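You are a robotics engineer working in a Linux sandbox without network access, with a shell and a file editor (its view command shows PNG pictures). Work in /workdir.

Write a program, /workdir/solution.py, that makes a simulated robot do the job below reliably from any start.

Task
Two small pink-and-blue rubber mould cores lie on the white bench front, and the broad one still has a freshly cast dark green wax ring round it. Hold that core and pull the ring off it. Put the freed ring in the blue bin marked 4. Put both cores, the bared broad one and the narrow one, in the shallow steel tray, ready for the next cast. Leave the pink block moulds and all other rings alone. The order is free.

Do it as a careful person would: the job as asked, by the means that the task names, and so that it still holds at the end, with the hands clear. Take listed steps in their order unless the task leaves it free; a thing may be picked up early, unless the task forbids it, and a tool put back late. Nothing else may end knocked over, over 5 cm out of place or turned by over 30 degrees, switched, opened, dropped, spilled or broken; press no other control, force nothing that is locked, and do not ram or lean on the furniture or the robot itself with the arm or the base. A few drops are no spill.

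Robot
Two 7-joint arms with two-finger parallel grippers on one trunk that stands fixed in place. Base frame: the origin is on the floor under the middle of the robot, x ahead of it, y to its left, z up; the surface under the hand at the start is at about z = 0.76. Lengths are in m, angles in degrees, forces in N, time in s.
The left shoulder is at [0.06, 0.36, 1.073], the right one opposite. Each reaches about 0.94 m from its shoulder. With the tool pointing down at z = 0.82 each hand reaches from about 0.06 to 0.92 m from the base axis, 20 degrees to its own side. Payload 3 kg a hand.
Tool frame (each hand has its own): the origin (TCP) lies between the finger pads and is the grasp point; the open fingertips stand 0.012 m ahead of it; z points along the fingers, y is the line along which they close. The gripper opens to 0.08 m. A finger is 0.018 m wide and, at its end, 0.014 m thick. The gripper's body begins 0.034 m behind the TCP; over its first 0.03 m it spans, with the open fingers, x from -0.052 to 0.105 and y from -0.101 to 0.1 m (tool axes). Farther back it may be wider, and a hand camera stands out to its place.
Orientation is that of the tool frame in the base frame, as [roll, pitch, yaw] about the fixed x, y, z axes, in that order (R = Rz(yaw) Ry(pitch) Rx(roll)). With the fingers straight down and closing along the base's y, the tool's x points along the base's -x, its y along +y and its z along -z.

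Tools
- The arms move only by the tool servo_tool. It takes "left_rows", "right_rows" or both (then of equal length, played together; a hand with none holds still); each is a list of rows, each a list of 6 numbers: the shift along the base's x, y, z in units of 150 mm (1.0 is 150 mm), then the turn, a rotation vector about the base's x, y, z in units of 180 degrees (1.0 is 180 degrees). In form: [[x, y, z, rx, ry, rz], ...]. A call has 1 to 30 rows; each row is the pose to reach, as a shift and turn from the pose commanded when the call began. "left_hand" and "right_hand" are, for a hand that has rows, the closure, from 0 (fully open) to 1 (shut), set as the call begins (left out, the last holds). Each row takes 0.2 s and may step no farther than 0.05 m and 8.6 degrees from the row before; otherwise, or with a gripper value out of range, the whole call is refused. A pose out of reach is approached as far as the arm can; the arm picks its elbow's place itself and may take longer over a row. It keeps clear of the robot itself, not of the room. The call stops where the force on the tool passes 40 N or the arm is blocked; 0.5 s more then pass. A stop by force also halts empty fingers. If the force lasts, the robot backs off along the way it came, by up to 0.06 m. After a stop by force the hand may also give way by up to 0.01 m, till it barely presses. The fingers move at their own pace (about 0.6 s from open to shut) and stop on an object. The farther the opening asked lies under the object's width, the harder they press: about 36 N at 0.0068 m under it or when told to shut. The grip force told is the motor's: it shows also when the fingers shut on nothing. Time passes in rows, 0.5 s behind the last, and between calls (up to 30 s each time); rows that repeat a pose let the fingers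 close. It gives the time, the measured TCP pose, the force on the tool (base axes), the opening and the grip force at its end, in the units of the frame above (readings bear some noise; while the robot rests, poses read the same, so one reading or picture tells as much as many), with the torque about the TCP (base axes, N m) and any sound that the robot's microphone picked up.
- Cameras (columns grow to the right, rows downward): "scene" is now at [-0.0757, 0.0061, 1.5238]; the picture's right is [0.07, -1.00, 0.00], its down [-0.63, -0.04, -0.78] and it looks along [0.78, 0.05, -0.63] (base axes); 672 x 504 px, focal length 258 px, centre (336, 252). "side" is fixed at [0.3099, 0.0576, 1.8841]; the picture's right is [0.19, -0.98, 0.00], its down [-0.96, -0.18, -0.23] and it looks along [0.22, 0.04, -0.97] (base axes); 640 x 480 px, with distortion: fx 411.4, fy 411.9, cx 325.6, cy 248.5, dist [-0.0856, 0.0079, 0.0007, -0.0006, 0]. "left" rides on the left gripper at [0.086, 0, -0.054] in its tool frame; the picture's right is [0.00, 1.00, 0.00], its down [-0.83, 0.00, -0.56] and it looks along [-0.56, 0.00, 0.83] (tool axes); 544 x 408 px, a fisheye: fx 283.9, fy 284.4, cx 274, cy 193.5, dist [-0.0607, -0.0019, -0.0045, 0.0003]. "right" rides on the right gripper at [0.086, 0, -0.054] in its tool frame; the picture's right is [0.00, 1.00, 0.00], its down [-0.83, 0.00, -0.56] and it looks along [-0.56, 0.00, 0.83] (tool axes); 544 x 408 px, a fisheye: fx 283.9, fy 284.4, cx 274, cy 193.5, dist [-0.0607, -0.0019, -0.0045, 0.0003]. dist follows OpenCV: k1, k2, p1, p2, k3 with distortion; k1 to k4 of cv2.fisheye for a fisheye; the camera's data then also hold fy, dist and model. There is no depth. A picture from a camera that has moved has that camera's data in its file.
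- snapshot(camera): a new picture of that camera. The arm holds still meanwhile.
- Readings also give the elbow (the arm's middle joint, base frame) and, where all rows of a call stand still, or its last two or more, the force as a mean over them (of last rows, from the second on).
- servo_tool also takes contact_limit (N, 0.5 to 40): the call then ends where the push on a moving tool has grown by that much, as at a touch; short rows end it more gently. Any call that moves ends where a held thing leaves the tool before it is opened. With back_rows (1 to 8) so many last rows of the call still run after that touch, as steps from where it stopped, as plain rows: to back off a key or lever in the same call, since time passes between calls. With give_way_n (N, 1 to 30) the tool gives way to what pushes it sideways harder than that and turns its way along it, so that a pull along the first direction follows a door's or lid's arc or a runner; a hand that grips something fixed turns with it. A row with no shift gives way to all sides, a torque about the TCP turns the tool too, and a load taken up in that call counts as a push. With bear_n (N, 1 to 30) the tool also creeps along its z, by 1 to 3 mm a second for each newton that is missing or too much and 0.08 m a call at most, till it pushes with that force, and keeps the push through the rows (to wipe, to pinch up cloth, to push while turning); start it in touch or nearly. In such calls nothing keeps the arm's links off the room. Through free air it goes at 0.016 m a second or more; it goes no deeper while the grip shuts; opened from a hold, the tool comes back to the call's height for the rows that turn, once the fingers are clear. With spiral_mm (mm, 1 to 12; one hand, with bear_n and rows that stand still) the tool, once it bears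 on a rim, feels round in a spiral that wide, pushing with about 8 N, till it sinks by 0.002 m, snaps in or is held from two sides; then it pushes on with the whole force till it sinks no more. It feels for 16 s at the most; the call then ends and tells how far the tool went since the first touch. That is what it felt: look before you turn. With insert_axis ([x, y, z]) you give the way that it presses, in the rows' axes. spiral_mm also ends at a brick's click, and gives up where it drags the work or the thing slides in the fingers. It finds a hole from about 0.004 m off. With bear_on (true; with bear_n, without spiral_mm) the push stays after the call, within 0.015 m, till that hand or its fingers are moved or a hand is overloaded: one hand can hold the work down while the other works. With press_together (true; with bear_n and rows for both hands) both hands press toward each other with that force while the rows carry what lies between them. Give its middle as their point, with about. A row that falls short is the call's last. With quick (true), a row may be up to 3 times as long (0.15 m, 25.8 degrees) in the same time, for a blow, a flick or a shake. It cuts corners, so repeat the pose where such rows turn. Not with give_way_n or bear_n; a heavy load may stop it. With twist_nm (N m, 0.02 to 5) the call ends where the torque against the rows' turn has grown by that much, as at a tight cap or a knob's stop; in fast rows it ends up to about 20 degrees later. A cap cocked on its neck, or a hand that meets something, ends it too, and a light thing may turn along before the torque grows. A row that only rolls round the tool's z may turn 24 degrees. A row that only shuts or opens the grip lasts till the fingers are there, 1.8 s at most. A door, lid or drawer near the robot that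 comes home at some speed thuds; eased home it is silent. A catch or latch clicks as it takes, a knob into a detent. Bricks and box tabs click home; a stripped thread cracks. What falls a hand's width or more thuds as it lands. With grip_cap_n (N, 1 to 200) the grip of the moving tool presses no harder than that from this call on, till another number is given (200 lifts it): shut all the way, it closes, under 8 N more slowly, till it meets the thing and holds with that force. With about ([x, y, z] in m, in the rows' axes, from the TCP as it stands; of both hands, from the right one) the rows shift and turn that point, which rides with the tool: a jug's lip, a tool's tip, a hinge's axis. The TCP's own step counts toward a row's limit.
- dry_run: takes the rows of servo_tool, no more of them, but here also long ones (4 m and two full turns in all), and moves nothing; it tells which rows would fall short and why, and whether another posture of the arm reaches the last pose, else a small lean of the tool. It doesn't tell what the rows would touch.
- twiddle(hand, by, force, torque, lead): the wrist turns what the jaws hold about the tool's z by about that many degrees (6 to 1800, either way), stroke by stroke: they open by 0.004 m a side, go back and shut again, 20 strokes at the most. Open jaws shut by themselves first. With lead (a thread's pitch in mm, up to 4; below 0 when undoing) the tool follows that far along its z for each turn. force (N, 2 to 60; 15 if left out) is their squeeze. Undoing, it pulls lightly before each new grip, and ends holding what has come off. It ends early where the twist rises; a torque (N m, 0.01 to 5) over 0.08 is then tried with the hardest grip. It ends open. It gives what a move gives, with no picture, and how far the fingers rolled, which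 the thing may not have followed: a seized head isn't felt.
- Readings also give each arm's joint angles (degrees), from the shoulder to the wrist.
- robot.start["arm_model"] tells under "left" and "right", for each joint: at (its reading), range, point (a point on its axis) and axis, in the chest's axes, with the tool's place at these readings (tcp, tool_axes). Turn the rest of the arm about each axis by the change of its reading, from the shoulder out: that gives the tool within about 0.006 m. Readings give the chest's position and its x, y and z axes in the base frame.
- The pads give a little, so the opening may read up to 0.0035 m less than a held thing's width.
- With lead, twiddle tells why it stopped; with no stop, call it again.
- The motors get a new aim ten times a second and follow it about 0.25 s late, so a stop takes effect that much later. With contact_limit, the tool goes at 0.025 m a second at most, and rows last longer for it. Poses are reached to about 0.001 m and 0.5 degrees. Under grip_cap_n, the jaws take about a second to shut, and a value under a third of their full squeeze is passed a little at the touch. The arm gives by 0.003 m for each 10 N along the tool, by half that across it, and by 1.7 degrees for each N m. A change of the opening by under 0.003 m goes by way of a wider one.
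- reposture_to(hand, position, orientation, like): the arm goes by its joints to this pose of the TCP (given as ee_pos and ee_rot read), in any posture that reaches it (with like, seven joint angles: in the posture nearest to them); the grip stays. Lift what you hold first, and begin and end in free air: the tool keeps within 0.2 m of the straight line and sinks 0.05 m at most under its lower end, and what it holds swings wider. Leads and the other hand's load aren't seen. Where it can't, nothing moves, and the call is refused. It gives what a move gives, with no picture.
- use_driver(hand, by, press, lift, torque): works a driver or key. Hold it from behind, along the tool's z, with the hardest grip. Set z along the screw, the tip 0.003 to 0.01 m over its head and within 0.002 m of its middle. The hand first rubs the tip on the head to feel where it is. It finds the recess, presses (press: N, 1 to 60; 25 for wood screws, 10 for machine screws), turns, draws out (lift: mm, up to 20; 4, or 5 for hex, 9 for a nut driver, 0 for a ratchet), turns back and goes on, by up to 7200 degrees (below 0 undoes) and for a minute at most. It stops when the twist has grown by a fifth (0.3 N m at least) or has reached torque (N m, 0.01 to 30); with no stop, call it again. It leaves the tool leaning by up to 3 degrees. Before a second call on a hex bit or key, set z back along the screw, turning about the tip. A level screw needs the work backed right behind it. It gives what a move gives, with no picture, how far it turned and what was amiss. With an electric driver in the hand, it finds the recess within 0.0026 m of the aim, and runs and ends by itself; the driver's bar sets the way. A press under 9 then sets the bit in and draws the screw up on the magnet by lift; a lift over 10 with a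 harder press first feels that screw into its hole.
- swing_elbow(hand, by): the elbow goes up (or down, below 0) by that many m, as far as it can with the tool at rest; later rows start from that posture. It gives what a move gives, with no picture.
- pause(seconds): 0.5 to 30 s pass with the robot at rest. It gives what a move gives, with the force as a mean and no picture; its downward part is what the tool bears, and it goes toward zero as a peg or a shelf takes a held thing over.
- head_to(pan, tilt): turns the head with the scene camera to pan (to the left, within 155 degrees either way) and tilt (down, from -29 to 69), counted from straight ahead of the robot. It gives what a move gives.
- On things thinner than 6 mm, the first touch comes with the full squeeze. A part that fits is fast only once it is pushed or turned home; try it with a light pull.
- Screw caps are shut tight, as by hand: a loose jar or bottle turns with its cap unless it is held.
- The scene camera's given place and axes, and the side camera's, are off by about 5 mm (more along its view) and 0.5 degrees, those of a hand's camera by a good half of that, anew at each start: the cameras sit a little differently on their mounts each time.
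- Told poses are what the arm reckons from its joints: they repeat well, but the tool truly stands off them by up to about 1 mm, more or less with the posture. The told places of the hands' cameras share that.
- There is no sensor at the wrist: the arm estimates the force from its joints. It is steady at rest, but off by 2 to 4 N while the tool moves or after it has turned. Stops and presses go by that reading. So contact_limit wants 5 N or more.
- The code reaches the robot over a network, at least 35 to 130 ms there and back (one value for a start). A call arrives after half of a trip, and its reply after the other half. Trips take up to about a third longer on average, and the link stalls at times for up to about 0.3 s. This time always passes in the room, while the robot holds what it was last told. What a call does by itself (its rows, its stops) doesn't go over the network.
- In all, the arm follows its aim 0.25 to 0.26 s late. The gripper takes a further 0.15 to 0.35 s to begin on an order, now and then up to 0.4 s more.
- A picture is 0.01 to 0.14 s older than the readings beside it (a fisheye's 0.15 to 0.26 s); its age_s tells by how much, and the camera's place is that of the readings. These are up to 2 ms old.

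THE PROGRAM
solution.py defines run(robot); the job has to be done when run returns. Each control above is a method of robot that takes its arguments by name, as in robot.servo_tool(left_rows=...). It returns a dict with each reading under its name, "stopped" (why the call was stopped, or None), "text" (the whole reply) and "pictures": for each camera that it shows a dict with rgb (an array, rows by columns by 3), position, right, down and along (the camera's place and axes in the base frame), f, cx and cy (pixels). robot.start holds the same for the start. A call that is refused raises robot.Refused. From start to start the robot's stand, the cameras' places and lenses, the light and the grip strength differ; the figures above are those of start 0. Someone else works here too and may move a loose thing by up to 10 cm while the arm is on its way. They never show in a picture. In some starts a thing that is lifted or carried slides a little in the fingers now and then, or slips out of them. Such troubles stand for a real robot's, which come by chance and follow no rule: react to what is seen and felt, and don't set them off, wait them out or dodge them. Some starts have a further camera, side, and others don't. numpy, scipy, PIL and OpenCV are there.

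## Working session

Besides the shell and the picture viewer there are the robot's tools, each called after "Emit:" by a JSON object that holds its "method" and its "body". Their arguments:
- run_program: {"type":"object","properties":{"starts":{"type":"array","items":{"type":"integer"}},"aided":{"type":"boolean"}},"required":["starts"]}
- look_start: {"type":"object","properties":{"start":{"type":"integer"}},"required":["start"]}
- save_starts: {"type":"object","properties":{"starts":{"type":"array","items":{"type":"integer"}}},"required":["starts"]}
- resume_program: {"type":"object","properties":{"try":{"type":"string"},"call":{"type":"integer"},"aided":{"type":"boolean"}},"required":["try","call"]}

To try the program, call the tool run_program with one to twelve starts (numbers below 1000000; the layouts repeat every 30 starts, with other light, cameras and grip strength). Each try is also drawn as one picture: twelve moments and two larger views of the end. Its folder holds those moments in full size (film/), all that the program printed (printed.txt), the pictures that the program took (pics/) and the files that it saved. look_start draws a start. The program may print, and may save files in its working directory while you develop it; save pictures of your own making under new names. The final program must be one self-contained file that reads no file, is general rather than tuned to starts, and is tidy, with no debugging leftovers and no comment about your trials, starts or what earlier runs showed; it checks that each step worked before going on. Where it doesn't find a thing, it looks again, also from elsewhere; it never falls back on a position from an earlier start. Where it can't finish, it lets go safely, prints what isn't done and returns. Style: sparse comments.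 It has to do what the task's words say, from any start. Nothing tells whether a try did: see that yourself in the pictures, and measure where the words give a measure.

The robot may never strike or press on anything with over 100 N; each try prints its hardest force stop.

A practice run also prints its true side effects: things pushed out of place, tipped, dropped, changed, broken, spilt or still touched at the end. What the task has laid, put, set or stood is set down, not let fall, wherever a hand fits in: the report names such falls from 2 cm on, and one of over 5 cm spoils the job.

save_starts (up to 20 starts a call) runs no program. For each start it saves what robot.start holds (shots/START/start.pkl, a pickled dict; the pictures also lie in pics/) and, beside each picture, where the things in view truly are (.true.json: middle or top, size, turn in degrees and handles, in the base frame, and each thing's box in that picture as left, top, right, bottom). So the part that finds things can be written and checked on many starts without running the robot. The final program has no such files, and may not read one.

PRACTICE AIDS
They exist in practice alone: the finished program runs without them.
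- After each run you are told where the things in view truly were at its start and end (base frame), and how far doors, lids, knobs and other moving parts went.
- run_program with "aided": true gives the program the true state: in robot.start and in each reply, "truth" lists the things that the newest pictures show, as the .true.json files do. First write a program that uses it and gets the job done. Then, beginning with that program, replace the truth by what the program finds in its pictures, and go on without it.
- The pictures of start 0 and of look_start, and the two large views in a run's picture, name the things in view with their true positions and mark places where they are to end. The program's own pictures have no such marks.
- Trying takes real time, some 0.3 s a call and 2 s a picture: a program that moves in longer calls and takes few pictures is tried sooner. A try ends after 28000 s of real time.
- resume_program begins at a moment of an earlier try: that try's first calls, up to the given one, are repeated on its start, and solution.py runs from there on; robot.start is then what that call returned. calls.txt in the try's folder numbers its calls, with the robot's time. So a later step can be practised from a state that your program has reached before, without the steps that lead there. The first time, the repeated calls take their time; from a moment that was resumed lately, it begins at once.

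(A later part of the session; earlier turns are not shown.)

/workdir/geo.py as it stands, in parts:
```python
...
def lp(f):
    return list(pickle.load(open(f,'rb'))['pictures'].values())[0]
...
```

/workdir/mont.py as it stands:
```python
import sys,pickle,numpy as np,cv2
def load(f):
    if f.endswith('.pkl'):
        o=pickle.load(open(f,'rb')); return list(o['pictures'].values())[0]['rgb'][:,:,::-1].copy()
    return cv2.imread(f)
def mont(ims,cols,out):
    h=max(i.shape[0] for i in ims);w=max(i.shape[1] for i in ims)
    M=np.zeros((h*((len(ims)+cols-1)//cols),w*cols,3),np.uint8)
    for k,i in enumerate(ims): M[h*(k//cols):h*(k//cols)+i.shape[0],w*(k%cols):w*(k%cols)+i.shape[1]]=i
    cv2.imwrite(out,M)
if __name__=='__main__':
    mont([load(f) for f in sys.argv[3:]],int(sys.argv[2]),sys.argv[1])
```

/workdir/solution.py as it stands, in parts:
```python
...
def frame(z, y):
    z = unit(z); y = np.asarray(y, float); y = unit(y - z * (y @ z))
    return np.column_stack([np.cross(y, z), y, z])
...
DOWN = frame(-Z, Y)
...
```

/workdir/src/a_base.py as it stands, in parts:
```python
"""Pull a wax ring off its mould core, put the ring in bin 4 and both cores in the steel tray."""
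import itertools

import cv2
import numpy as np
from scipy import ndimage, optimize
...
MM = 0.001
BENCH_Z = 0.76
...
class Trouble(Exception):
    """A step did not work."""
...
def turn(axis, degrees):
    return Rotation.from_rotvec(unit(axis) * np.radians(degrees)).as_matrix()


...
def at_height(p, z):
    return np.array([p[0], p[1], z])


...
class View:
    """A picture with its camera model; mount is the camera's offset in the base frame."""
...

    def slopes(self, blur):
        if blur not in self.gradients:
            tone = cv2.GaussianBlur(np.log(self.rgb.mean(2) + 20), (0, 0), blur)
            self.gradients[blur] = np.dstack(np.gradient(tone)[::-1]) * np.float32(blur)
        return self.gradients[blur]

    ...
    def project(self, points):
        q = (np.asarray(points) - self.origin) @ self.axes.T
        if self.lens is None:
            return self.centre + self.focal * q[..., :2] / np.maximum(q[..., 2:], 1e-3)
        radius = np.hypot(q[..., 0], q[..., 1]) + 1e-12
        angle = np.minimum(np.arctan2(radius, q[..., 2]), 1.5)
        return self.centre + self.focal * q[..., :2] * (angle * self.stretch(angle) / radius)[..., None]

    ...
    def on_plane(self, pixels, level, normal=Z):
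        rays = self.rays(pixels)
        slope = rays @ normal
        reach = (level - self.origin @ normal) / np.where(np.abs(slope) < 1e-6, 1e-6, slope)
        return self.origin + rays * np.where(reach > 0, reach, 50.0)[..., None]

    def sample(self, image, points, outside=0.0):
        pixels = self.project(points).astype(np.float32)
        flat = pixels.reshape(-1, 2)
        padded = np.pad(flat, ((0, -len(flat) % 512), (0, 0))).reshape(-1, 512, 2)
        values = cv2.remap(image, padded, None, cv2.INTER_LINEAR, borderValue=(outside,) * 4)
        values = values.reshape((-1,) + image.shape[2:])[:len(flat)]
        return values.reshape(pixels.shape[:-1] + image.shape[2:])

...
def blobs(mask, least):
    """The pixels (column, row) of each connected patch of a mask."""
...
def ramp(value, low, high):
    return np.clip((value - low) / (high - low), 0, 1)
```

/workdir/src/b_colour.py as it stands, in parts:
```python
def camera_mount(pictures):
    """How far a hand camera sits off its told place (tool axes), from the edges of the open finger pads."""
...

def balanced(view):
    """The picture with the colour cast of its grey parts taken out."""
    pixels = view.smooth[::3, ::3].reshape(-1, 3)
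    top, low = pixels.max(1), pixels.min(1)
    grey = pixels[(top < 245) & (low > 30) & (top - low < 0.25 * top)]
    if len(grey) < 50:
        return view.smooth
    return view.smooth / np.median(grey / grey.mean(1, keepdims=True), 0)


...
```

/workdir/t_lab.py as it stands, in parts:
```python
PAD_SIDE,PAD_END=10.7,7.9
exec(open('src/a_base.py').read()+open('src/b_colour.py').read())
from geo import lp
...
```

View /workdir/v/a.png

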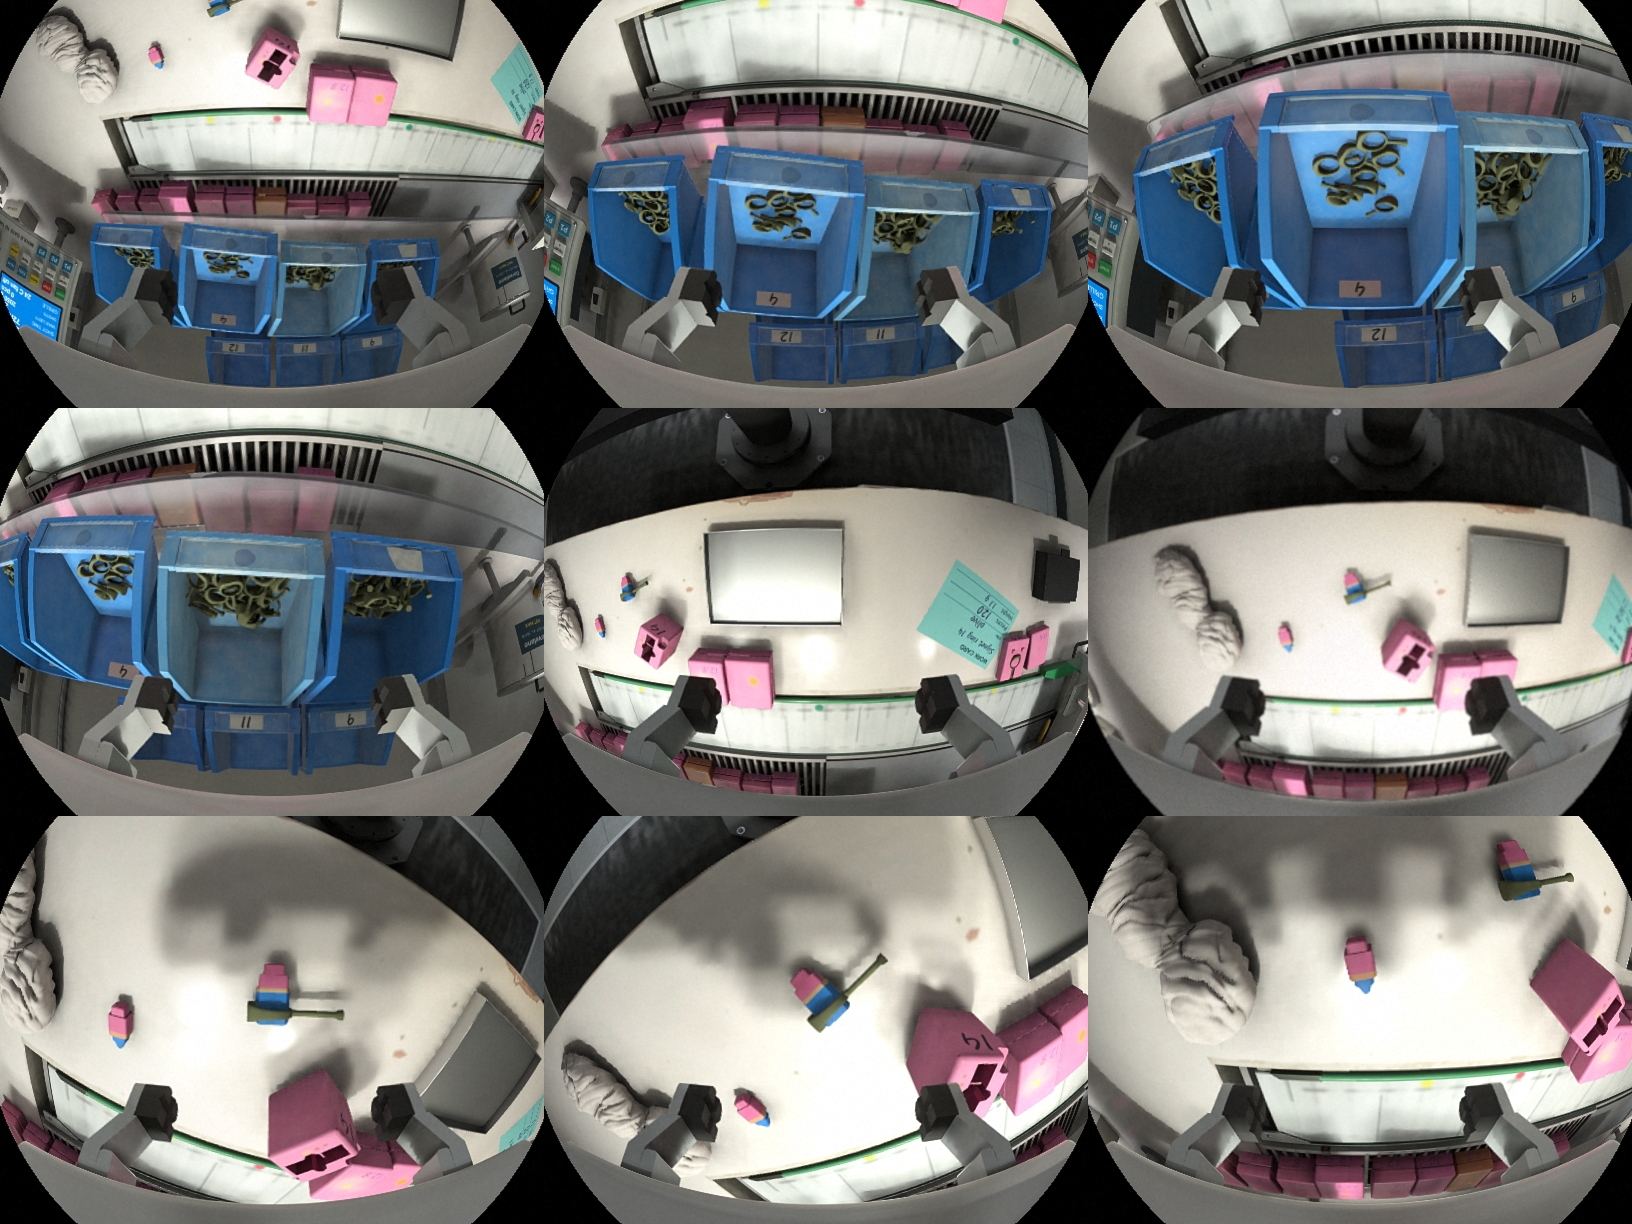

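```bash
cd /workdir && python3 - <<'E'
import re
s=open('src/a_base.py').read()
s=s.replace("import itertools\n","import itertools\nfrom dataclasses import dataclass, replace\nfrom functools import cached_property\n")
s=s.replace('''    def slopes(self, blur):''','''    @cached_property
    def balanced(self):
        """The picture with the colour cast of its grey parts taken out."""
        pixels = self.smooth[::3, ::3].reshape(-1, 3)
        top, low = pixels.max(1), pixels.min(1)
        grey = pixels[(top < 245) & (low > 30) & (top - low < 0.25 * top)]
        if len(grey) < 50:
            return self.smooth
        return self.smooth / np.median(grey / grey.mean(1, keepdims=True), 0)

    @cached_property
    def colours(self):
        """How pink, blue and wax green each pixel is, from 0 to 1."""
        r, g, b = np.moveaxis(self.balanced, 2, 0)
        pink = ramp(excess(r, g), 0.09, 0.19) * ramp(excess(b, g), -0.02, 0.04)
        blue = ramp(excess(b, r), 0.12, 0.30) * ramp(excess(b, g), 0.02, 0.08)
        wax = ramp(excess(g, b), 0.05, 0.13) * ramp(excess(g, r), -0.05, -0.01) * ramp(excess(g, r), 0.2, 0.12)
        return np.dstack([pink, blue, wax]).astype(np.float32)

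    def slopes(self, blur):''')
s+='''def excess(a, b):
    return (a - b) / (a + b + 12)


'''
open('src/a_base.py','w').write(s)
s=open('src/b_colour.py').read()
s=s[:s.index('def balanced')]
open('src/b_colour.py','w').write(s)
s=open('src/d_places.py').read().replace('balanced(view)','view.balanced')
open('src/d_places.py','w').write(s)
E
cat > src/c_things.py <<'E'
# ---------------------------------------------------------------- the cores and the ring
# A core's x runs from its pink end to its blue end, and y along the ring's sprue.

PINK, BLUE, WAX, PLAIN = (255, 0, 0), (0, 255, 0), (0, 0, 255), (0, 0, 0)
RING_SEAT = 10 * MM * X


def section(x, wide, thick, bevel):
    return [(x, i * y, k * z) for i in (-1, 1) for k in (-1, 1)
            for y, z in ((wide, thick - bevel), (wide - bevel, thick))]


def piece(colour, *sections):
    return colour, np.array([point for s in sections for point in section(*s)]) * MM


def ring_pieces():
    def cut(angle):
        signet = (1 - np.cos(angle)) / 2
        half, outer = 1.7 + 2.6 * signet ** 3, 11 + 2.3 * min(1, 1.5 * signet ** 6)
        return [(x, r * np.cos(angle), r * np.sin(angle)) for x in (-half, half) for r in (9.5, outer)]

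    angles = np.linspace(0, 2 * np.pi, 13)
    band = [cut(a) + cut(b) for a, b in zip(angles, angles[1:])]
    sprue = [[(x, y, z) for y in ends for _, x, z in section(0, r, r, 0.55 * r)]
             for ends, r in (((11, 24), 1.0), ((24, 36.5), 1.0), ((36.5, 40), 1.8))]
    return [(WAX, np.array(points) * MM) for points in band + sprue]


SHAPES = {
    "ring": ring_pieces(),
    "broad": [piece(PINK, (-16, 5.3, 5.3, 0.5), (-11.2, 5.3, 5.3, 0.5)),
              piece(PINK, (-11.2, 7, 4.9, 1), (-4.1, 8.4, 5.4, 1)),
              piece(PLAIN, (-4.1, 8.4, 5.4, 1), (-1.2, 8.4, 5.4, 1)),
              piece(BLUE, (-1.2, 8.4, 5.4, 1.5), (4, 8.6, 5.2, 2)),
              piece(BLUE, (4, 8.6, 5.2, 2), (14, 8.6, 5.2, 2), (16, 7.6, 4.2, 2))],
    "narrow": [piece(PINK, (-16, 4.8, 4.9, 0.5), (-10.4, 4.8, 4.9, 0.5)),
               piece(PINK, (-10.4, 7, 5.6, 1), (1.3, 7, 5.6, 1)),
               piece(PLAIN, (1.3, 7, 5.6, 1), (5.8, 7, 5.6, 1)),
               piece(BLUE, (5.8, 5.2, 4.4, 1.5), (9, 4.8, 4.4, 1.5), (16, 1.2, 1.2, 0.5))],
}
SHAPES["cast"] = SHAPES["broad"] + [(colour, points + RING_SEAT) for colour, points in SHAPES["ring"]]
ON_END = [turn(Y, 90), turn(Y, -90)]
RESTS = {
    "ring": [turn(Y, 90), turn(X, -12), turn(X, 90)],
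    "broad": [np.eye(3), turn(X, 90)] + ON_END,
    "narrow": [np.eye(3), turn(X, 90), turn(Y, -90)],
    "cast": [turn(Y, -16) @ turn(X, roll) for roll in (0, 180, 90)] + ON_END,
}
CORES = ("cast", "broad", "narrow")
NAMES = {"ring": "wax ring", "broad": "broad core", "narrow": "narrow core", "cast": "core with the ring"}

# How far a first guess may be off: three shifts in mm, three turns in degrees.
LYING = np.array([20, 20, 0.5, 2, 2, 40])
LYING_ANYWHERE = np.array([20, 20, 10, 8, 8, 40])
PINCHED = np.array([10, 2, 10, 4, 30, 4])


@dataclass
class Thing:
    kind: str
    position: np.ndarray
    axes: np.ndarray
    match: float = 0.0

    def pieces(self):
        return [(colour, self.position + points @ self.axes.T) for colour, points in SHAPES[self.kind]]

    def points(self):
        return np.vstack([points for _, points in self.pieces()])

    def bottom(self):
        return float(self.points()[:, 2].min())

    def at(self, local):
        return self.position + self.axes @ local

    def out_of(self, position, axes):
        """From a frame's coordinates into those that the frame is given in."""
        return replace(self, position=position + axes @ self.position, axes=axes @ self.axes)

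    def into(self, position, axes):
        return self.out_of(-axes.T @ position, axes.T)


def bulky(view, scale):
    """Where a view shows pink or blue far too large for a core: moulds and bins."""
    mask = np.zeros(view.colours.shape, np.uint8)
    for channel in (0, 1):
        solid = ndimage.binary_opening(view.colours[..., channel] > 0.3, np.ones((3, 3)))
        for pixels in blobs(solid, 800 * (MM / scale) ** 2):
            mask[pixels[:, 1], pixels[:, 0], channel] = 1
    return cv2.dilate(mask, np.ones((5, 5), np.uint8)).astype(np.float32)


class Patch:
    """The colours of a view round a point, to be compared with drawings of a thing."""

    def __init__(self, view, point, reach=48 * MM, hidden_by=()):
        self.view, self.hidden_by = view, list(hidden_by)
        scale = view.scale(point)
        self.zoom = min(1.0, scale / (0.75 * MM))
        self.size = int(2 * reach / scale * self.zoom) + 2
        self.corner = view.project(point) - reach / scale
        warp = np.column_stack([np.eye(2), -self.corner]) * self.zoom
        self.weight = cv2.warpAffine(1 - bulky(view, scale), warp, (self.size,) * 2)
        self.seen = cv2.warpAffine(view.colours, warp, (self.size,) * 2) * self.weight

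    def draw(self, thing):
        pieces = thing.pieces() + self.hidden_by
        points = np.vstack([p for _, p in pieces])
        ends = np.cumsum([0] + [len(p) for _, p in pieces])
        pixels = (((self.view.project(points) - self.corner) * self.zoom * 3 + 1) * 16).astype(np.int32)
        depths = np.add.reduceat(np.linalg.norm(points - self.view.origin, axis=1), ends[:-1]) / np.diff(ends)
        sheet = np.zeros((3 * self.size, 3 * self.size, 3), np.uint8)
        for i in np.argsort(-depths):
            cv2.fillConvexPoly(sheet, cv2.convexHull(pixels[ends[i]:ends[i + 1]]), pieces[i][0], cv2.LINE_8, 4)
        return cv2.blur(sheet, (3, 3))[1::3, 1::3] * self.weight / 255

    def misfit(self, thing, blur):
        return cv2.GaussianBlur(self.draw(thing) - self.seen, (0, 0), blur)[::2, ::2].ravel()

    def match(self, thing):
        """How well the drawing and the picture agree on and near the thing, from 0 to 1."""
        drawn, seen = (cv2.GaussianBlur(image, (0, 0), 1.2) for image in (self.draw(thing), self.seen))
        near = cv2.dilate((drawn.max(2) > 0.1).astype(np.uint8), np.ones((11, 11), np.uint8)) > 0
        return float(2 * (drawn * seen).sum() / ((drawn ** 2).sum() + (seen[near] ** 2).sum() + 1))


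def fit(guess, patches, leeway, basis=np.eye(3), blurs=(3, 3, 2, 1.5, 1, 1)):
    """The pose near a guess at which the thing's drawing agrees best with the pictures."""
    def posed(x):
        return replace(guess, position=guess.position + basis @ x[:3] * MM,
                       axes=Rotation.from_rotvec(basis @ np.radians(x[3:])).as_matrix() @ guess.axes)

    def misfit(x, blur):
        return np.concatenate([patch.misfit(posed(x), blur) for patch in patches] + [x / leeway / blur])

    x = np.zeros(6)
    for blur in blurs:
        steps = np.diag([0.5, 0.5, 0.5, 2, 2, 2]) * blur
        here = misfit(x, blur)
        slopes = np.array([(misfit(x + step, blur) - misfit(x - step, blur)) / 2 for step in steps])
        change = -steps @ np.linalg.solve(slopes @ slopes.T + 0.01 * np.eye(6), slopes @ here)
        x = min((x + share * change for share in (0, 0.5, 1, 2)), key=lambda v: (misfit(v, blur) ** 2).sum())
    return replace(posed(x), match=min(patch.match(posed(x)) for patch in patches))


def best_of(things, patches, blur=1.2):
    return sorted(things, key=lambda thing: sum((patch.misfit(thing, blur) ** 2).sum() for patch in patches))


def identify(views, point, kinds, leeway):
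    """Which of the kinds lies at a point, and how."""
    patches = [Patch(view, point) for view in views]
    fits = []
    for kind in kinds:
        middle = {"ring": 4 * Y, "cast": 2 * X + 2 * Y, "broad": X, "narrow": -3 * X}[kind] * MM
        turns = [turn(Z, yaw) @ rest for rest in RESTS[kind] for yaw in range(0, 360, 15)]
        guesses = best_of([Thing(kind, point - axes @ middle, axes) for axes in turns], patches, 2.5)
        unlike = [next(g for g in guesses if np.allclose(g.axes[2], rest[2])) for rest in RESTS[kind]]
        fits += [fit(guess, patches, leeway, blurs=(3, 2, 1)) for guess in best_of(unlike, patches, 2.5)[:2]]
    return fit(best_of(fits, patches)[0], patches, leeway / 2, blurs=(1, 1))


def sightings(view, kind, level=BENCH_Z):
    """Points just over a level where a view shows a small patch in the colours of that kind."""
    scale = (view.origin[2] - level) / view.focal[0] * 1.15
    small = view.colours * (1 - bulky(view, scale)) > 0.4
    mask = small[..., 2] if kind == "ring" else small[..., :2].any(2)
    gap = np.ones((int(5 * MM / scale) + 2,) * 2, np.uint8)
    for pixels in blobs(cv2.dilate(mask.astype(np.uint8), gap), 1):
        pink, blue, _ = (view.colours[pixels[:, 1], pixels[:, 0]] > 0.3).sum(0)
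        fitting = blue < 0.2 * len(pixels) if kind == "ring" else min(pink, blue) >= 2
        pixels = pixels[mask[pixels[:, 1], pixels[:, 0]]]
        point = view.on_plane(pixels.mean(0), level + 6 * MM)
        area = len(pixels) * (view.scale(point) / MM) ** 2
        if fitting and 35 < area < 1100 and view.scale(point) < 1.5 * MM:
            yield point


def mould_points(views, around):
    """Points that fill the pink moulds near a place: the columns that show pink from the bench upward."""
    steps = np.arange(-0.15, 0.15, 5 * MM)
    grid = np.stack(np.meshgrid(around[0] + steps, around[1] + steps, BENCH_Z + np.arange(6, 61, 6) * MM), -1)
    shown = []
    for view in views:
        pink = cv2.erode(bulky(view, view.scale(around))[..., 0], np.ones((3, 3), np.uint8))
        solid = ndimage.binary_fill_holes(cv2.morphologyEx(pink, cv2.MORPH_CLOSE, np.ones((9, 9), np.uint8)))
        shown.append(view.sample(solid.astype(np.float32) * 2 - 1, grid))
    filled = (np.min(shown, 0) > -0.5) & (np.max(shown, 0) > 0.5)
    return grid[np.logical_and.accumulate(filled, 2)]


E
cat > t_th.py <<'E'
exec(''.join(open(f'src/{n}.py').read() for n in ['a_base','b_colour','c_things']))
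import pickle,time,sys
from geo import lp
CA=np.array([[0,1,0],[-0.8268,0,-0.5625],[-0.5625,0,0.8268]])
for s in map(int,sys.argv[1:]):
  T={t['name']:t for t in pickle.load(open(f'runs/005_start{s}/scene.pkl','rb'))['truth']}
  T.update({t['name']:t for t in pickle.load(open(f'runs/005_start{s}/rsur.pkl','rb'))['truth']})
  tr={'cast':(np.array(T['broad mould core']['centre']),turn(Z,22)@turn(Y,-16)),'narrow':(np.array(T['narrow mould core']['centre']),turn(Z,11))}
  def d(t):
    if t.kind not in tr: return f'{t.kind} {t.match:.2f} {t.position.round(2)}'
    p,R=tr[t.kind];return f'{t.kind} {t.match:.2f} {((t.position-p)*1000).round(1)} {np.degrees(Rotation.from_matrix(R.T@t.axes).as_rotvec()).round()}'
  for h in 'lr':
    L=lambda n:lp(f'runs/005_start{s}/{h}{n}.pkl')
    m=camera_mount([L('b0')])
    def V(n): p=L(n);return View(p,View(p).axes.T@CA@m)
    v=V('sur');t=time.time()
    print(s,h,'sur',[d(identify([v],p,CORES,LYING)) for p in sightings(v,'cast')],round(time.time()-t,1),[d(identify([v],p,['ring'],LYING)) for p in sightings(v,'ring')])
    vs=[V('b0'),V('b1')];t=time.time()
    print('    two',[d(identify(vs,p,CORES,LYING_ANYWHERE)) for p in sightings(vs[0],'cast')],round(time.time()-t,1))
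E
export OMP_NUM_THREADS=1 OPENBLAS_NUM_THREADS=1; python3 t_th.py 1 2 3 > /tmp/o1 & python3 t_th.py 4 5 6 > /tmp/o2; wait; cat /tmp/o1 /tmp/o2
```

```text
1 l sur ['broad 0.91 [ 0.45 -0.1   0.77]'] 0.4 ['ring 0.36 [0.6  0.18 0.77]']
    two ['cast 0.97 [ 1.7 -0.  -1.1] [ 3. -2.  0.]', 'narrow 0.98 [ 3.8 -3.  -2.5] [-4. -3.  0.]'] 3.2
1 r sur ['broad 0.86 [ 0.45 -0.09  0.77]', 'narrow 0.98 [ 2.5  0.4 -0. ] [90. -1. -1.]'] 1.0 ['ring 0.31 [ 0.35 -0.12  0.76]', 'ring 0.31 [0.35 0.02 0.76]', 'ring 0.36 [ 0.6  -0.01  0.77]', 'ring 0.75 [ 0.62 -0.12  0.77]']
    two ['cast 0.97 [ 1.7 -0.  -2.3] [-1. -1. -0.]', 'narrow 0.99 [ 1.7 -1.6 -1.3] [-3. -0. -2.]'] 2.7
2 l sur ['broad 0.90 [ 0.5  -0.05  0.77]'] 0.4 ['ring 0.12 [0.65 0.25 0.77]']
    two ['cast 0.97 [-0.6 -0.1 -0.8] [1. 1. 0.]', 'narrow 0.99 [ 0.1 -1.1 -0.5] [-1. -2. -0.]'] 3.3
2 r sur ['narrow 0.78 [-66.8  82.    3.1] [  6. -88.   7.]', 'narrow 0.87 [-2.7 -0.9  0. ] [90. -3. -3.]'] 0.9 ['ring 0.58 [ 0.34 -0.13  0.77]', 'ring 0.44 [ 0.65 -0.07  0.77]']
    two ['cast 0.97 [-0.   0.6 -3.1] [ 2. -1.  0.]', 'narrow 0.99 [ 2.4 -2.4 -4.9] [-2. -2. -1.]'] 3.0
3 l sur ['broad 0.90 [0.45 0.01 0.77]', 'narrow 0.94 [ 1.6 -1.5 -0. ] [90. -3. -3.]'] 0.8 ['ring 0.29 [0.34 0.08 0.76]', 'ring 0.14 [0.6  0.26 0.77]', 'ring 0.23 [0.6  0.09 0.76]']
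    two ['cast 0.94 [ 1.   0.3 -0.4] [ 5. -1.  1.]', 'narrow 0.99 [ 2.8 -1.4 -1.6] [-2.  1. -2.]'] 3.3
3 r sur ['cast 0.91 [ 2.2  2.8 -5.5] [89. -2. -1.]', 'narrow 0.96 [ 1.4  1.  -0. ] [90. -1. -1.]'] 1.1 ['ring 0.30 [0.46 0.01 0.76]', 'ring 0.64 [ 0.61 -0.01  0.77]']
    two ['cast 0.98 [ 2.6  0.4 -3.3] [1. 0. 0.]', 'narrow 1.00 [ 2.4 -0.4 -0.1] [-3. -2. -0.]'] 3.7
4 l sur ['broad 0.91 [ 0.45 -0.04  0.77]'] 0.5 ['ring 0.33 [0.33 0.17 0.76]', 'ring 0.28 [0.34 0.06 0.76]', 'ring 0.38 [ 0.34 -0.01  0.76]', 'ring 0.16 [0.6  0.26 0.76]', 'ring 0.16 [0.6  0.18 0.76]']
    two ['cast 0.83 [ 2.1  0.3 -2.4] [88. -2.  2.]', 'narrow 0.99 [ 3.2 -2.4 -2.4] [-1. -2. -1.]'] 2.9
4 r sur ['cast 0.87 [ 0.1  0.9 -5.5] [88. -1. -2.]', 'narrow 0.97 [-1.5 -0.4 -0. ] [90. -0. -0.]'] 0.8 ['ring 0.19 [ 0.46 -0.04  0.76]', 'ring 0.14 [0.6  0.03 0.76]', 'ring 0.58 [ 0.61 -0.07  0.76]']
    two ['cast 0.97 [ 0.9  0.3 -2.2] [ 0. -1.  0.]', 'narrow 1.00 [ 2.  -1.4 -2.9] [-1. -2. -0.]'] 3.3
5 l sur ['broad 0.91 [0.4  0.   0.77]', 'narrow 0.99 [-0.4 -2.7 -0. ] [90. -0. -0.]'] 0.7 ['ring 0.10 [ 0.55 -0.04  0.76]', 'ring 0.64 [ 0.57 -0.02  0.76]', 'ring 0.13 [0.55 0.06 0.76]', 'ring 0.21 [0.55 0.27 0.76]']
    two ['cast 0.98 [-0.  -0.8 -1.7] [ 0. -1. -0.]', 'narrow 1.00 [ 0.9 -3.1 -2.4] [-2. -1. -1.]'] 4.0
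5 r sur ['cast 0.88 [ 0.9 -1.5 -5.5] [89.  0. -2.]', 'narrow 0.99 [ 0.9 -3.3 -0. ] [-0. -0. -1.]'] 0.9 ['ring 0.27 [0.41 0.   0.76]', 'ring 0.70 [ 0.57 -0.02  0.76]']
    two ['cast 0.97 [ 1.  -0.4 -0.8] [ 3. -2.  1.]', 'narrow 1.00 [ 2.3 -1.8 -0.9] [-2. -1. -1.]'] 2.9
6 l sur ['broad 0.89 [ 0.45 -0.1   0.77]'] 0.7 ['ring 0.19 [ 0.45 -0.07  0.76]', 'ring 0.45 [0.58 0.08 0.76]', 'ring 0.57 [0.6  0.2  0.77]']
    two ['cast 0.97 [-0.2  0.1  0.4] [-1. -1.  0.]', 'narrow 0.99 [-0.8  0.6  1.2] [-4. -0. -1.]'] 3.1
6 r sur ['broad 0.87 [ 0.45 -0.09  0.77]', 'narrow 0.98 [-1.3 -0.9 -0. ] [90. -1. -2.]'] 1.2 ['ring 0.19 [ 0.46 -0.1   0.76]', 'ring 0.49 [ 0.6  -0.01  0.77]', 'ring 0.74 [ 0.6  -0.11  0.77]']
    two ['cast 0.96 [ 0.6  0.1 -4.8] [-0. -0. -0.]', 'narrow 0.99 [ 3.5 -3.7 -5.9] [-2. -1. -1.]'] 3.2
```

```bash
cd /workdir && cat > t_wax.py <<'E'
exec(''.join(open(f'src/{n}.py').read() for n in ['a_base','b_colour','c_things']))
import pickle,time,sys
from geo import lp
from mont import mont
ims=[]
for s in [1,2,3,4,5,6,8,9]:
  T={t['name']:t for t in pickle.load(open(f'runs/005_start{s}/rsur.pkl','rb'))['truth']}
  c=np.array(T['broad mould core']['centre'])+[0,.012,0]
  for n in ['rsur','lb0','rb1','ln0']:
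    v=View(lp(f'runs/005_start{s}/{n}.pkl'))
    g=np.linspace(.036,-.036,170);P=c+g[:,None,None]*X+g[None,:,None]*Y
    ims+=[v.sample(v.rgb,P)[...,::-1].astype(np.uint8),(v.sample(v.colours,P)[...,[1,2,0]]*255).astype(np.uint8)]
mont(ims,8,'v/a.png')
E
python3 t_wax.py
```

```text
(no output)
```

View /workdir/v/a.png

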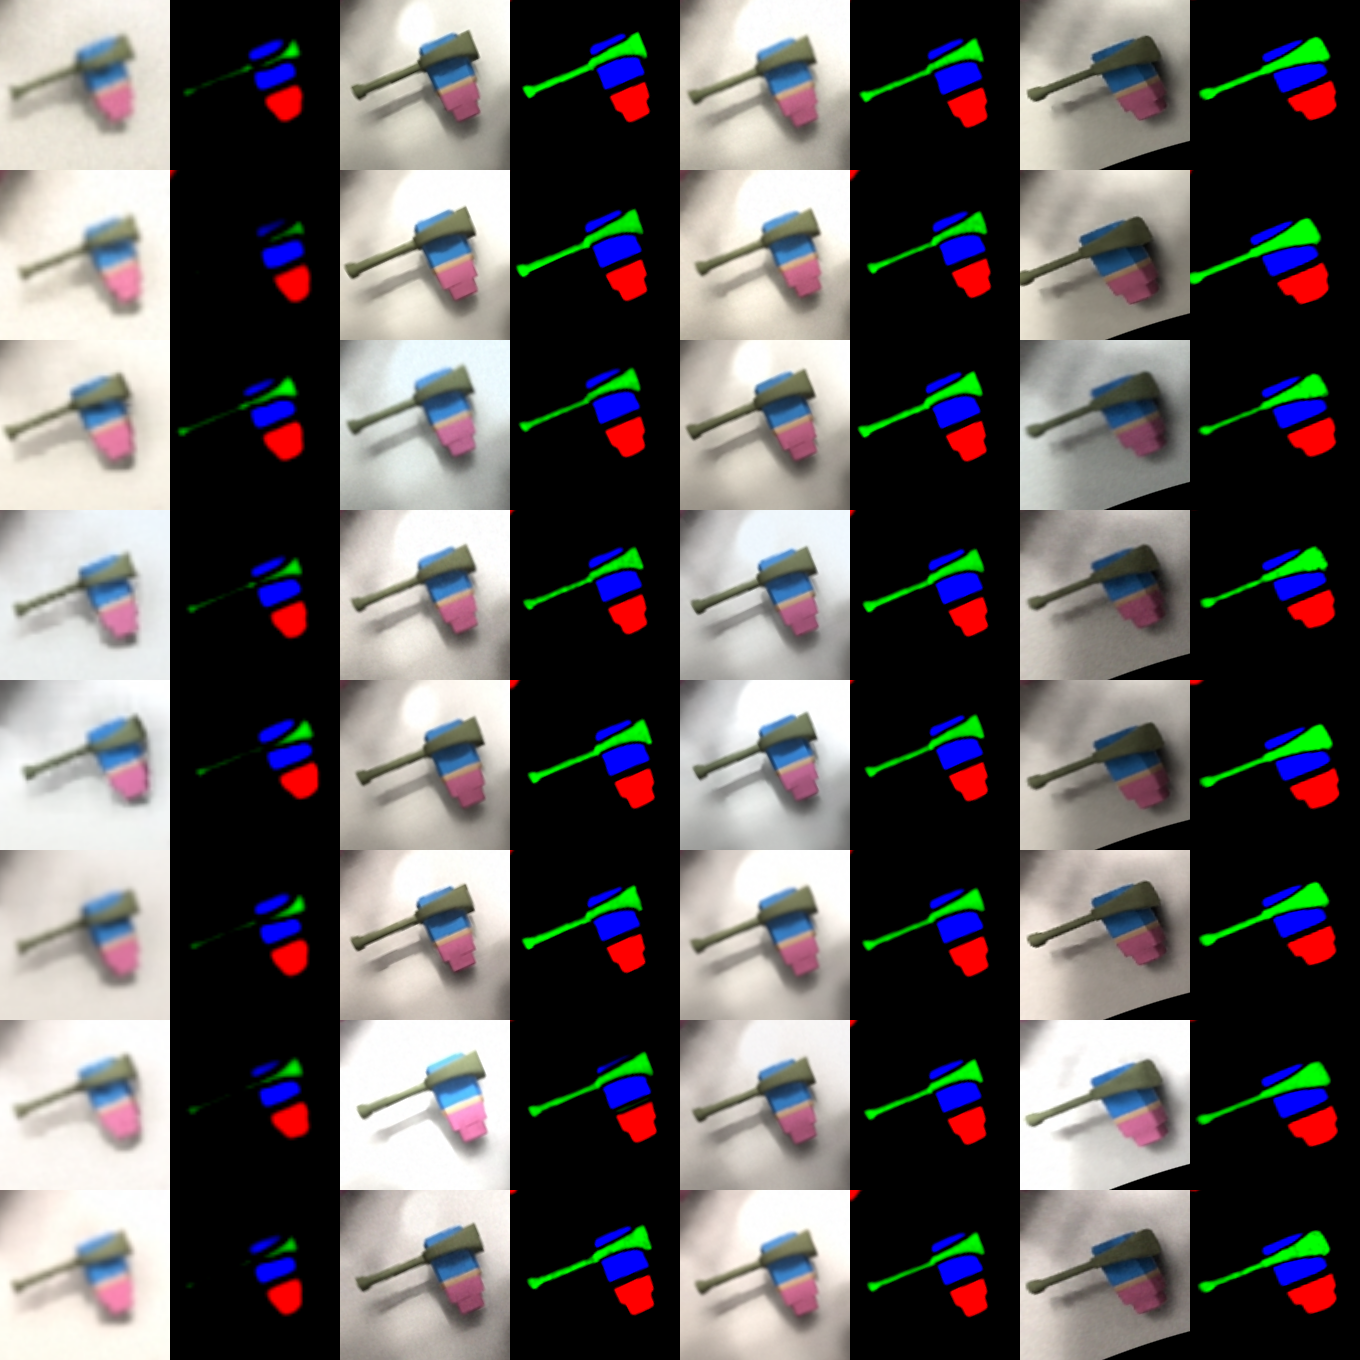

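```bash
cd /workdir && cat > src/e_arms.py <<'E'
# ---------------------------------------------------------------- the arms

WIDE_OPEN = 80 * MM
TIP, PAD_HALF = 12 * MM, 9 * MM


def clearance(points, position, axes, opening):
    """The least distance from points to a hand at that pose; below 0 where one is inside it."""
    if not len(points):
        return 1.0
    gap = opening / MM / 2
    low, high = np.array([[(-10, gap, -12), (10, gap + 14, 12)], [(-12, gap, -34), (12, gap + 38, -12)],
                          [(-30, -101, -150), (30, 101, -34)], [(-52, -30, -100), (105, 30, -34)]]).swapaxes(0, 1) * MM
    local = (points - position) @ axes
    local[:, 1] = np.abs(local[:, 1])
    out = np.maximum(low - local[:, None], local[:, None] - high)
    return float((np.linalg.norm(np.maximum(out, 0), axis=2) + np.minimum(out.max(2), 0)).min())


def tip_drop(axes):
    """How far the fingertips reach below the TCP."""
    return -TIP * axes[2, 2] + PAD_HALF * abs(axes[2, 0])


class Arms:
    def __init__(self, robot):
        self.robot, self.readings = robot, robot.start
        self.mounts = {hand: np.zeros(3) for hand in SIDE}

    def pose(self, hand):
        axes = Rotation.from_euler("xyz", self.readings[hand + "_ee_rot"], degrees=True).as_matrix()
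        return np.array(self.readings[hand + "_ee_pos"], float), axes

    def width(self, hand):
        return self.readings[hand + "_gripper_width"]

    def fingers(self, hand):
        """The fingertips as pieces that hide what lies behind them."""
        position, axes = self.pose(hand)
        gap = self.width(hand) / MM / 2
        box = np.array(list(itertools.product((-10, 10), (gap, gap + 13), (-12, 8)))) * MM
        return [(PLAIN, position + box * (1, side, 1) @ axes.T) for side in (-1, 1)]

    def picture(self, hand):
        return self.robot.snapshot(camera=hand)["pictures"][hand]

    def look(self, hand):
        return View(self.picture(hand), self.pose(hand)[1] @ self.mounts[hand])

    def course(self, hand, stops, step):
        """Poses a row apart; turns are counted from straight down, so that the wrist never winds round."""
        marks = [np.append(p, Rotation.from_matrix(axes @ DOWN.T).as_rotvec()) for p, axes in [self.pose(hand), *stops]]
        poses = []
        for a, b in zip(marks, marks[1:]):
            count = int(max(np.linalg.norm((b - a)[:3]) / step, np.linalg.norm((b - a)[3:]) / np.radians(8))) + 1
            poses += [(m[:3], Rotation.from_rotvec(m[3:]).as_matrix() @ DOWN) for m in np.linspace(a, b, count + 1)[1:]]
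        return poses + poses[-1:]

    def rows(self, hand, poses):
        position, axes = self.pose(hand)
        return [np.append((p - position) / 0.15, Rotation.from_matrix(a @ axes.T).as_rotvec() / np.pi).tolist()
                for p, a in poses]

    def servo(self, hand, rows, opening=None, **options):
        if opening is not None:
            options[hand + "_hand"] = float(np.clip(1 - opening / WIDE_OPEN, 0, 1))
        try:
            self.readings = self.robot.servo_tool(**{hand + "_rows": rows}, **options)
        except self.robot.Refused as refusal:
            raise Trouble(f"a move of the {hand} arm was refused: {refusal}") from refusal
        return self.readings["stopped"]

    def move(self, hand, *stops, step=0.04, **options):
        poses = self.course(hand, stops, step)
        for first in range(0, len(poses), 30):
            stopped = self.servo(hand, self.rows(hand, poses[first:first + 30]), **options)
            if stopped:
                raise Trouble(f"the {hand} arm stopped: {stopped}")
        position, axes = self.pose(hand)
        if np.linalg.norm(position - poses[-1][0]) > 6 * MM or np.abs(axes - poses[-1][1]).max() > 0.06:
            raise Trouble(f"the {hand} arm fell short")

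    def feel(self, hand, position, step):
        """Go straight toward a position; True where a touch ends the move."""
        poses = self.course(hand, [(position, self.pose(hand)[1])], step)
        return any(self.servo(hand, self.rows(hand, poses[first:first + 30]), contact_limit=6)
                   for first in range(0, len(poses), 30))

    def shift(self, hand, by, **options):
        position, axes = self.pose(hand)
        self.move(hand, (position + by, axes), **options)

    def grip(self, hand, opening):
        self.servo(hand, [[0.0] * 6], opening)


E
cat > dev.py <<'E'

# ---- development harness
import pickle as _pk, time as _tm, traceback as _tb
_F = None
def note(*a):
    global _F
    if _F is None: _F = open('log.txt', 'w')
    print(*[np.round(x, 4) if isinstance(x, (np.ndarray, float)) else x for x in a], file=_F, flush=True)
_KEEP = ('broad mould core', 'narrow mould core', 'freshly cast wax ring')
class Logger:
    def __init__(s, r):
        s.r = r; s.start = r.start; s.Refused = r.Refused; s.n = 0; s.T = {}; s.truth(r.start); s.last = r.start
    def truth(s, o):
        for t in o.get('truth') or []:
            p = t.get('centre') or t.get('top'); k = t['name']
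            if sum(u['name'] == k for u in o['truth']) > 1 or k in ('wax ring', 'ring mould', 'mould top'): continue
            new = (p, t.get('yaw'), t.get('tilt'))
            if k in s.T and (np.abs(np.subtract(s.T[k][0], p)).max() > 0.0015) or (k not in s.T and k in _KEEP):
                note('      T', k, *new, t.get('foot_top_z'))
            elif k in s.T: continue
            s.T[k] = new
    def __getattr__(s, name):
        f = getattr(s.r, name)
        def call(**k):
            s.n += 1
            o = f(**k)
            if name == 'snapshot':
                _pk.dump({**o, 'readings': {a: b for a, b in s.last.items() if a.startswith(('left_', 'right_'))}}, open('p%03d.pkl' % s.n, 'wb')); note('  #%d snap' % s.n, k['camera'])
            elif 'left_ee_pos' in o:
                s.last = o
                h = k.get('hand') or ('left' if 'left_rows' in k else 'right')
                note('  #%d' % s.n, name[:5], h[0], len(k.get(h + '_rows', [])), 't', o['clock'], o[h + '_ee_pos'], np.round(o[h + '_ee_rot']).astype(int).tolist(), 'F', o[h + '_force'], 'w', o['left_gripper_width'], o['right_gripper_width'], 'q', np.round(o[h + '_joint angles']).astype(int).tolist(), o['stopped'] or '', *[v for a, v in o.items() if 'sound' in a or 'heard' in a])
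            s.truth(o)
            return o
        return call
_run = run
def print(*a, **k):
    import builtins
    builtins.print(*a, **k)
    if not k: note('PRINT', *a)
def run(robot):
    try: _run(Logger(robot))
    except Exception:
        note(_tb.format_exc()); raise
E
cat > e4.py <<'E'
def run(robot):
    A = Arms(robot)
    T = {t['name']: t for t in robot.start['truth']}
    c = np.array(T['broad mould core']['centre']); n = np.array(T['narrow mould core']['centre'])
    foot = np.array(T['parts bin marked four']['top']) - 4 * MM * Z; tr = np.array(T['steel ring tray']['top'])
    Rb = turn(Z, -10)
    park = lambda h: A.move(h, (np.array([0.36, 0.36 * SIDE[h], 1.05]), DOWN))
    park('right')
    for d in (0.07, -0.07):
        A.move('left', (foot + Rb @ [-0.22, d, 0.17], Rb @ turn(Y, -35) @ DOWN)); A.look('left')
    A.move('left', (foot + Rb @ [-0.07, 0, 0.16], Rb @ turn(Y, -12) @ DOWN)); A.look('left')
    park('left')
    A.move('right', (c + [0, -0.06, 0.1], DOWN))
    for a in (170, -170):
        o = robot.dry_run(right_rows=A.rows('right', A.course('right', [(c + [0, 0, 0.02], turn(Z, a) @ DOWN)], 0.04)[::3])); note(o)
    A.move('right', (at_height(c + [0, -0.06, 0], 0.778), DOWN), opening=0.03)
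    A.feel('right', at_height(c + [0, -0.06, 0], 0.76), 0.001)
    A.grip('right', 0.03); A.shift('right', 0.04 * Z)
    Rc = turn(Z, 22) @ turn(Y, -16); cast = Thing('cast', c, Rc)
    RA = turn(Z, 22) @ DOWN
    g = at_height(cast.at(-10 * MM * X), 0.773)
    A.move('right', (g + 0.035 * Z, RA), opening=0.036); A.look('right')
    A.feel('right', g, 0.004); A.grip('right', 0)
    held = cast.into(*A.pose('right'))
    A.shift('right', 0.03 * Z); A.look('right')
    H = at_height(c + [0.01, -0.04, 0], 0.905)
    A.move('right', (at_height(g, 0.9), RA), (H, turn(X, 55) @ turn(Y, 8) @ DOWN)); A.look('right')
    cast = held.out_of(*A.pose('right'))
    RB = cast.axes @ turn(X, -55) @ frame([0, -np.sin(np.radians(65)), -np.cos(np.radians(65))], X)
    tgt = cast.at(RING_SEAT + 34 * MM * Y) - RB[:, 2] * 0.002
    A.move('left', (tgt - RB[:, 2] * 0.15, RB), (tgt - RB[:, 2] * 0.05 + 0.03 * X, RB), opening=0.03); A.look('left')
    A.move('left', (tgt - RB[:, 2] * 0.03, RB)); A.look('left')
    A.move('left', (tgt, RB), step=0.01); A.look('left')
    A.grip('left', 0)
    A.shift('left', cast.axes[:, 0] * 0.025, step=0.003); A.look('left')
    A.shift('left', -RB[:, 2] * 0.05); A.look('left')
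    A.shift('right', -0.08 * Y); A.look('right')
    R = Rb @ turn(Y, -45) @ DOWN
    A.move('left', (at_height(A.pose('left')[0] + 0.05 * X, 0.96), R)); A.look('left')
    A.move('left', (foot + Rb @ [-0.16, -0.025, 0.10], R)); A.look('left')
    A.feel('left', foot + Rb @ [-0.075, -0.025, 0.095], 0.005); A.look('left')
    A.feel('left', foot + Rb @ [-0.075, -0.025, 0.06], 0.004); A.look('left')
    A.feel('left', foot + Rb @ [-0.075, -0.025, 0.048], 0.001); A.look('left')
    A.grip('left', 0.02); A.look('left')
    A.shift('left', -R[:, 2] * 0.06); A.look('left')
    A.move('left', (foot + Rb @ [-0.07, 0, 0.16], Rb @ turn(Y, -12) @ DOWN)); A.look('left')
    park('left')
    A.move('right', (H, DOWN)); A.look('right')
    for k, d in (('broad', 0.03), ('narrow', -0.03)):
        if k == 'narrow':
            RA = turn(Z, 11) @ DOWN; g = at_height(n - 4 * MM * X, 0.773)
            A.move('right', (at_height(g, 0.88), RA), (g + 0.035 * Z, RA), opening=0.034); A.look('right')
            A.feel('right', g, 0.004); A.grip('right', 0)
            A.shift('right', 0.11 * Z); A.look('right')
        p = tr + [-0.015, d, 0]
        A.move('right', (at_height(p, 0.88), DOWN)); A.look('right')
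        A.move('right', (at_height(p, 0.80), DOWN)); A.feel('right', at_height(p, 0.772), 0.0015)
        A.grip('right', 0.028); A.shift('right', 0.11 * Z); A.look('right')
    park('right')
E
cat src/{a_base,b_colour,c_things,d_places,e_arms}.py e4.py dev.py > solution.py
```

```text
(no output)
```

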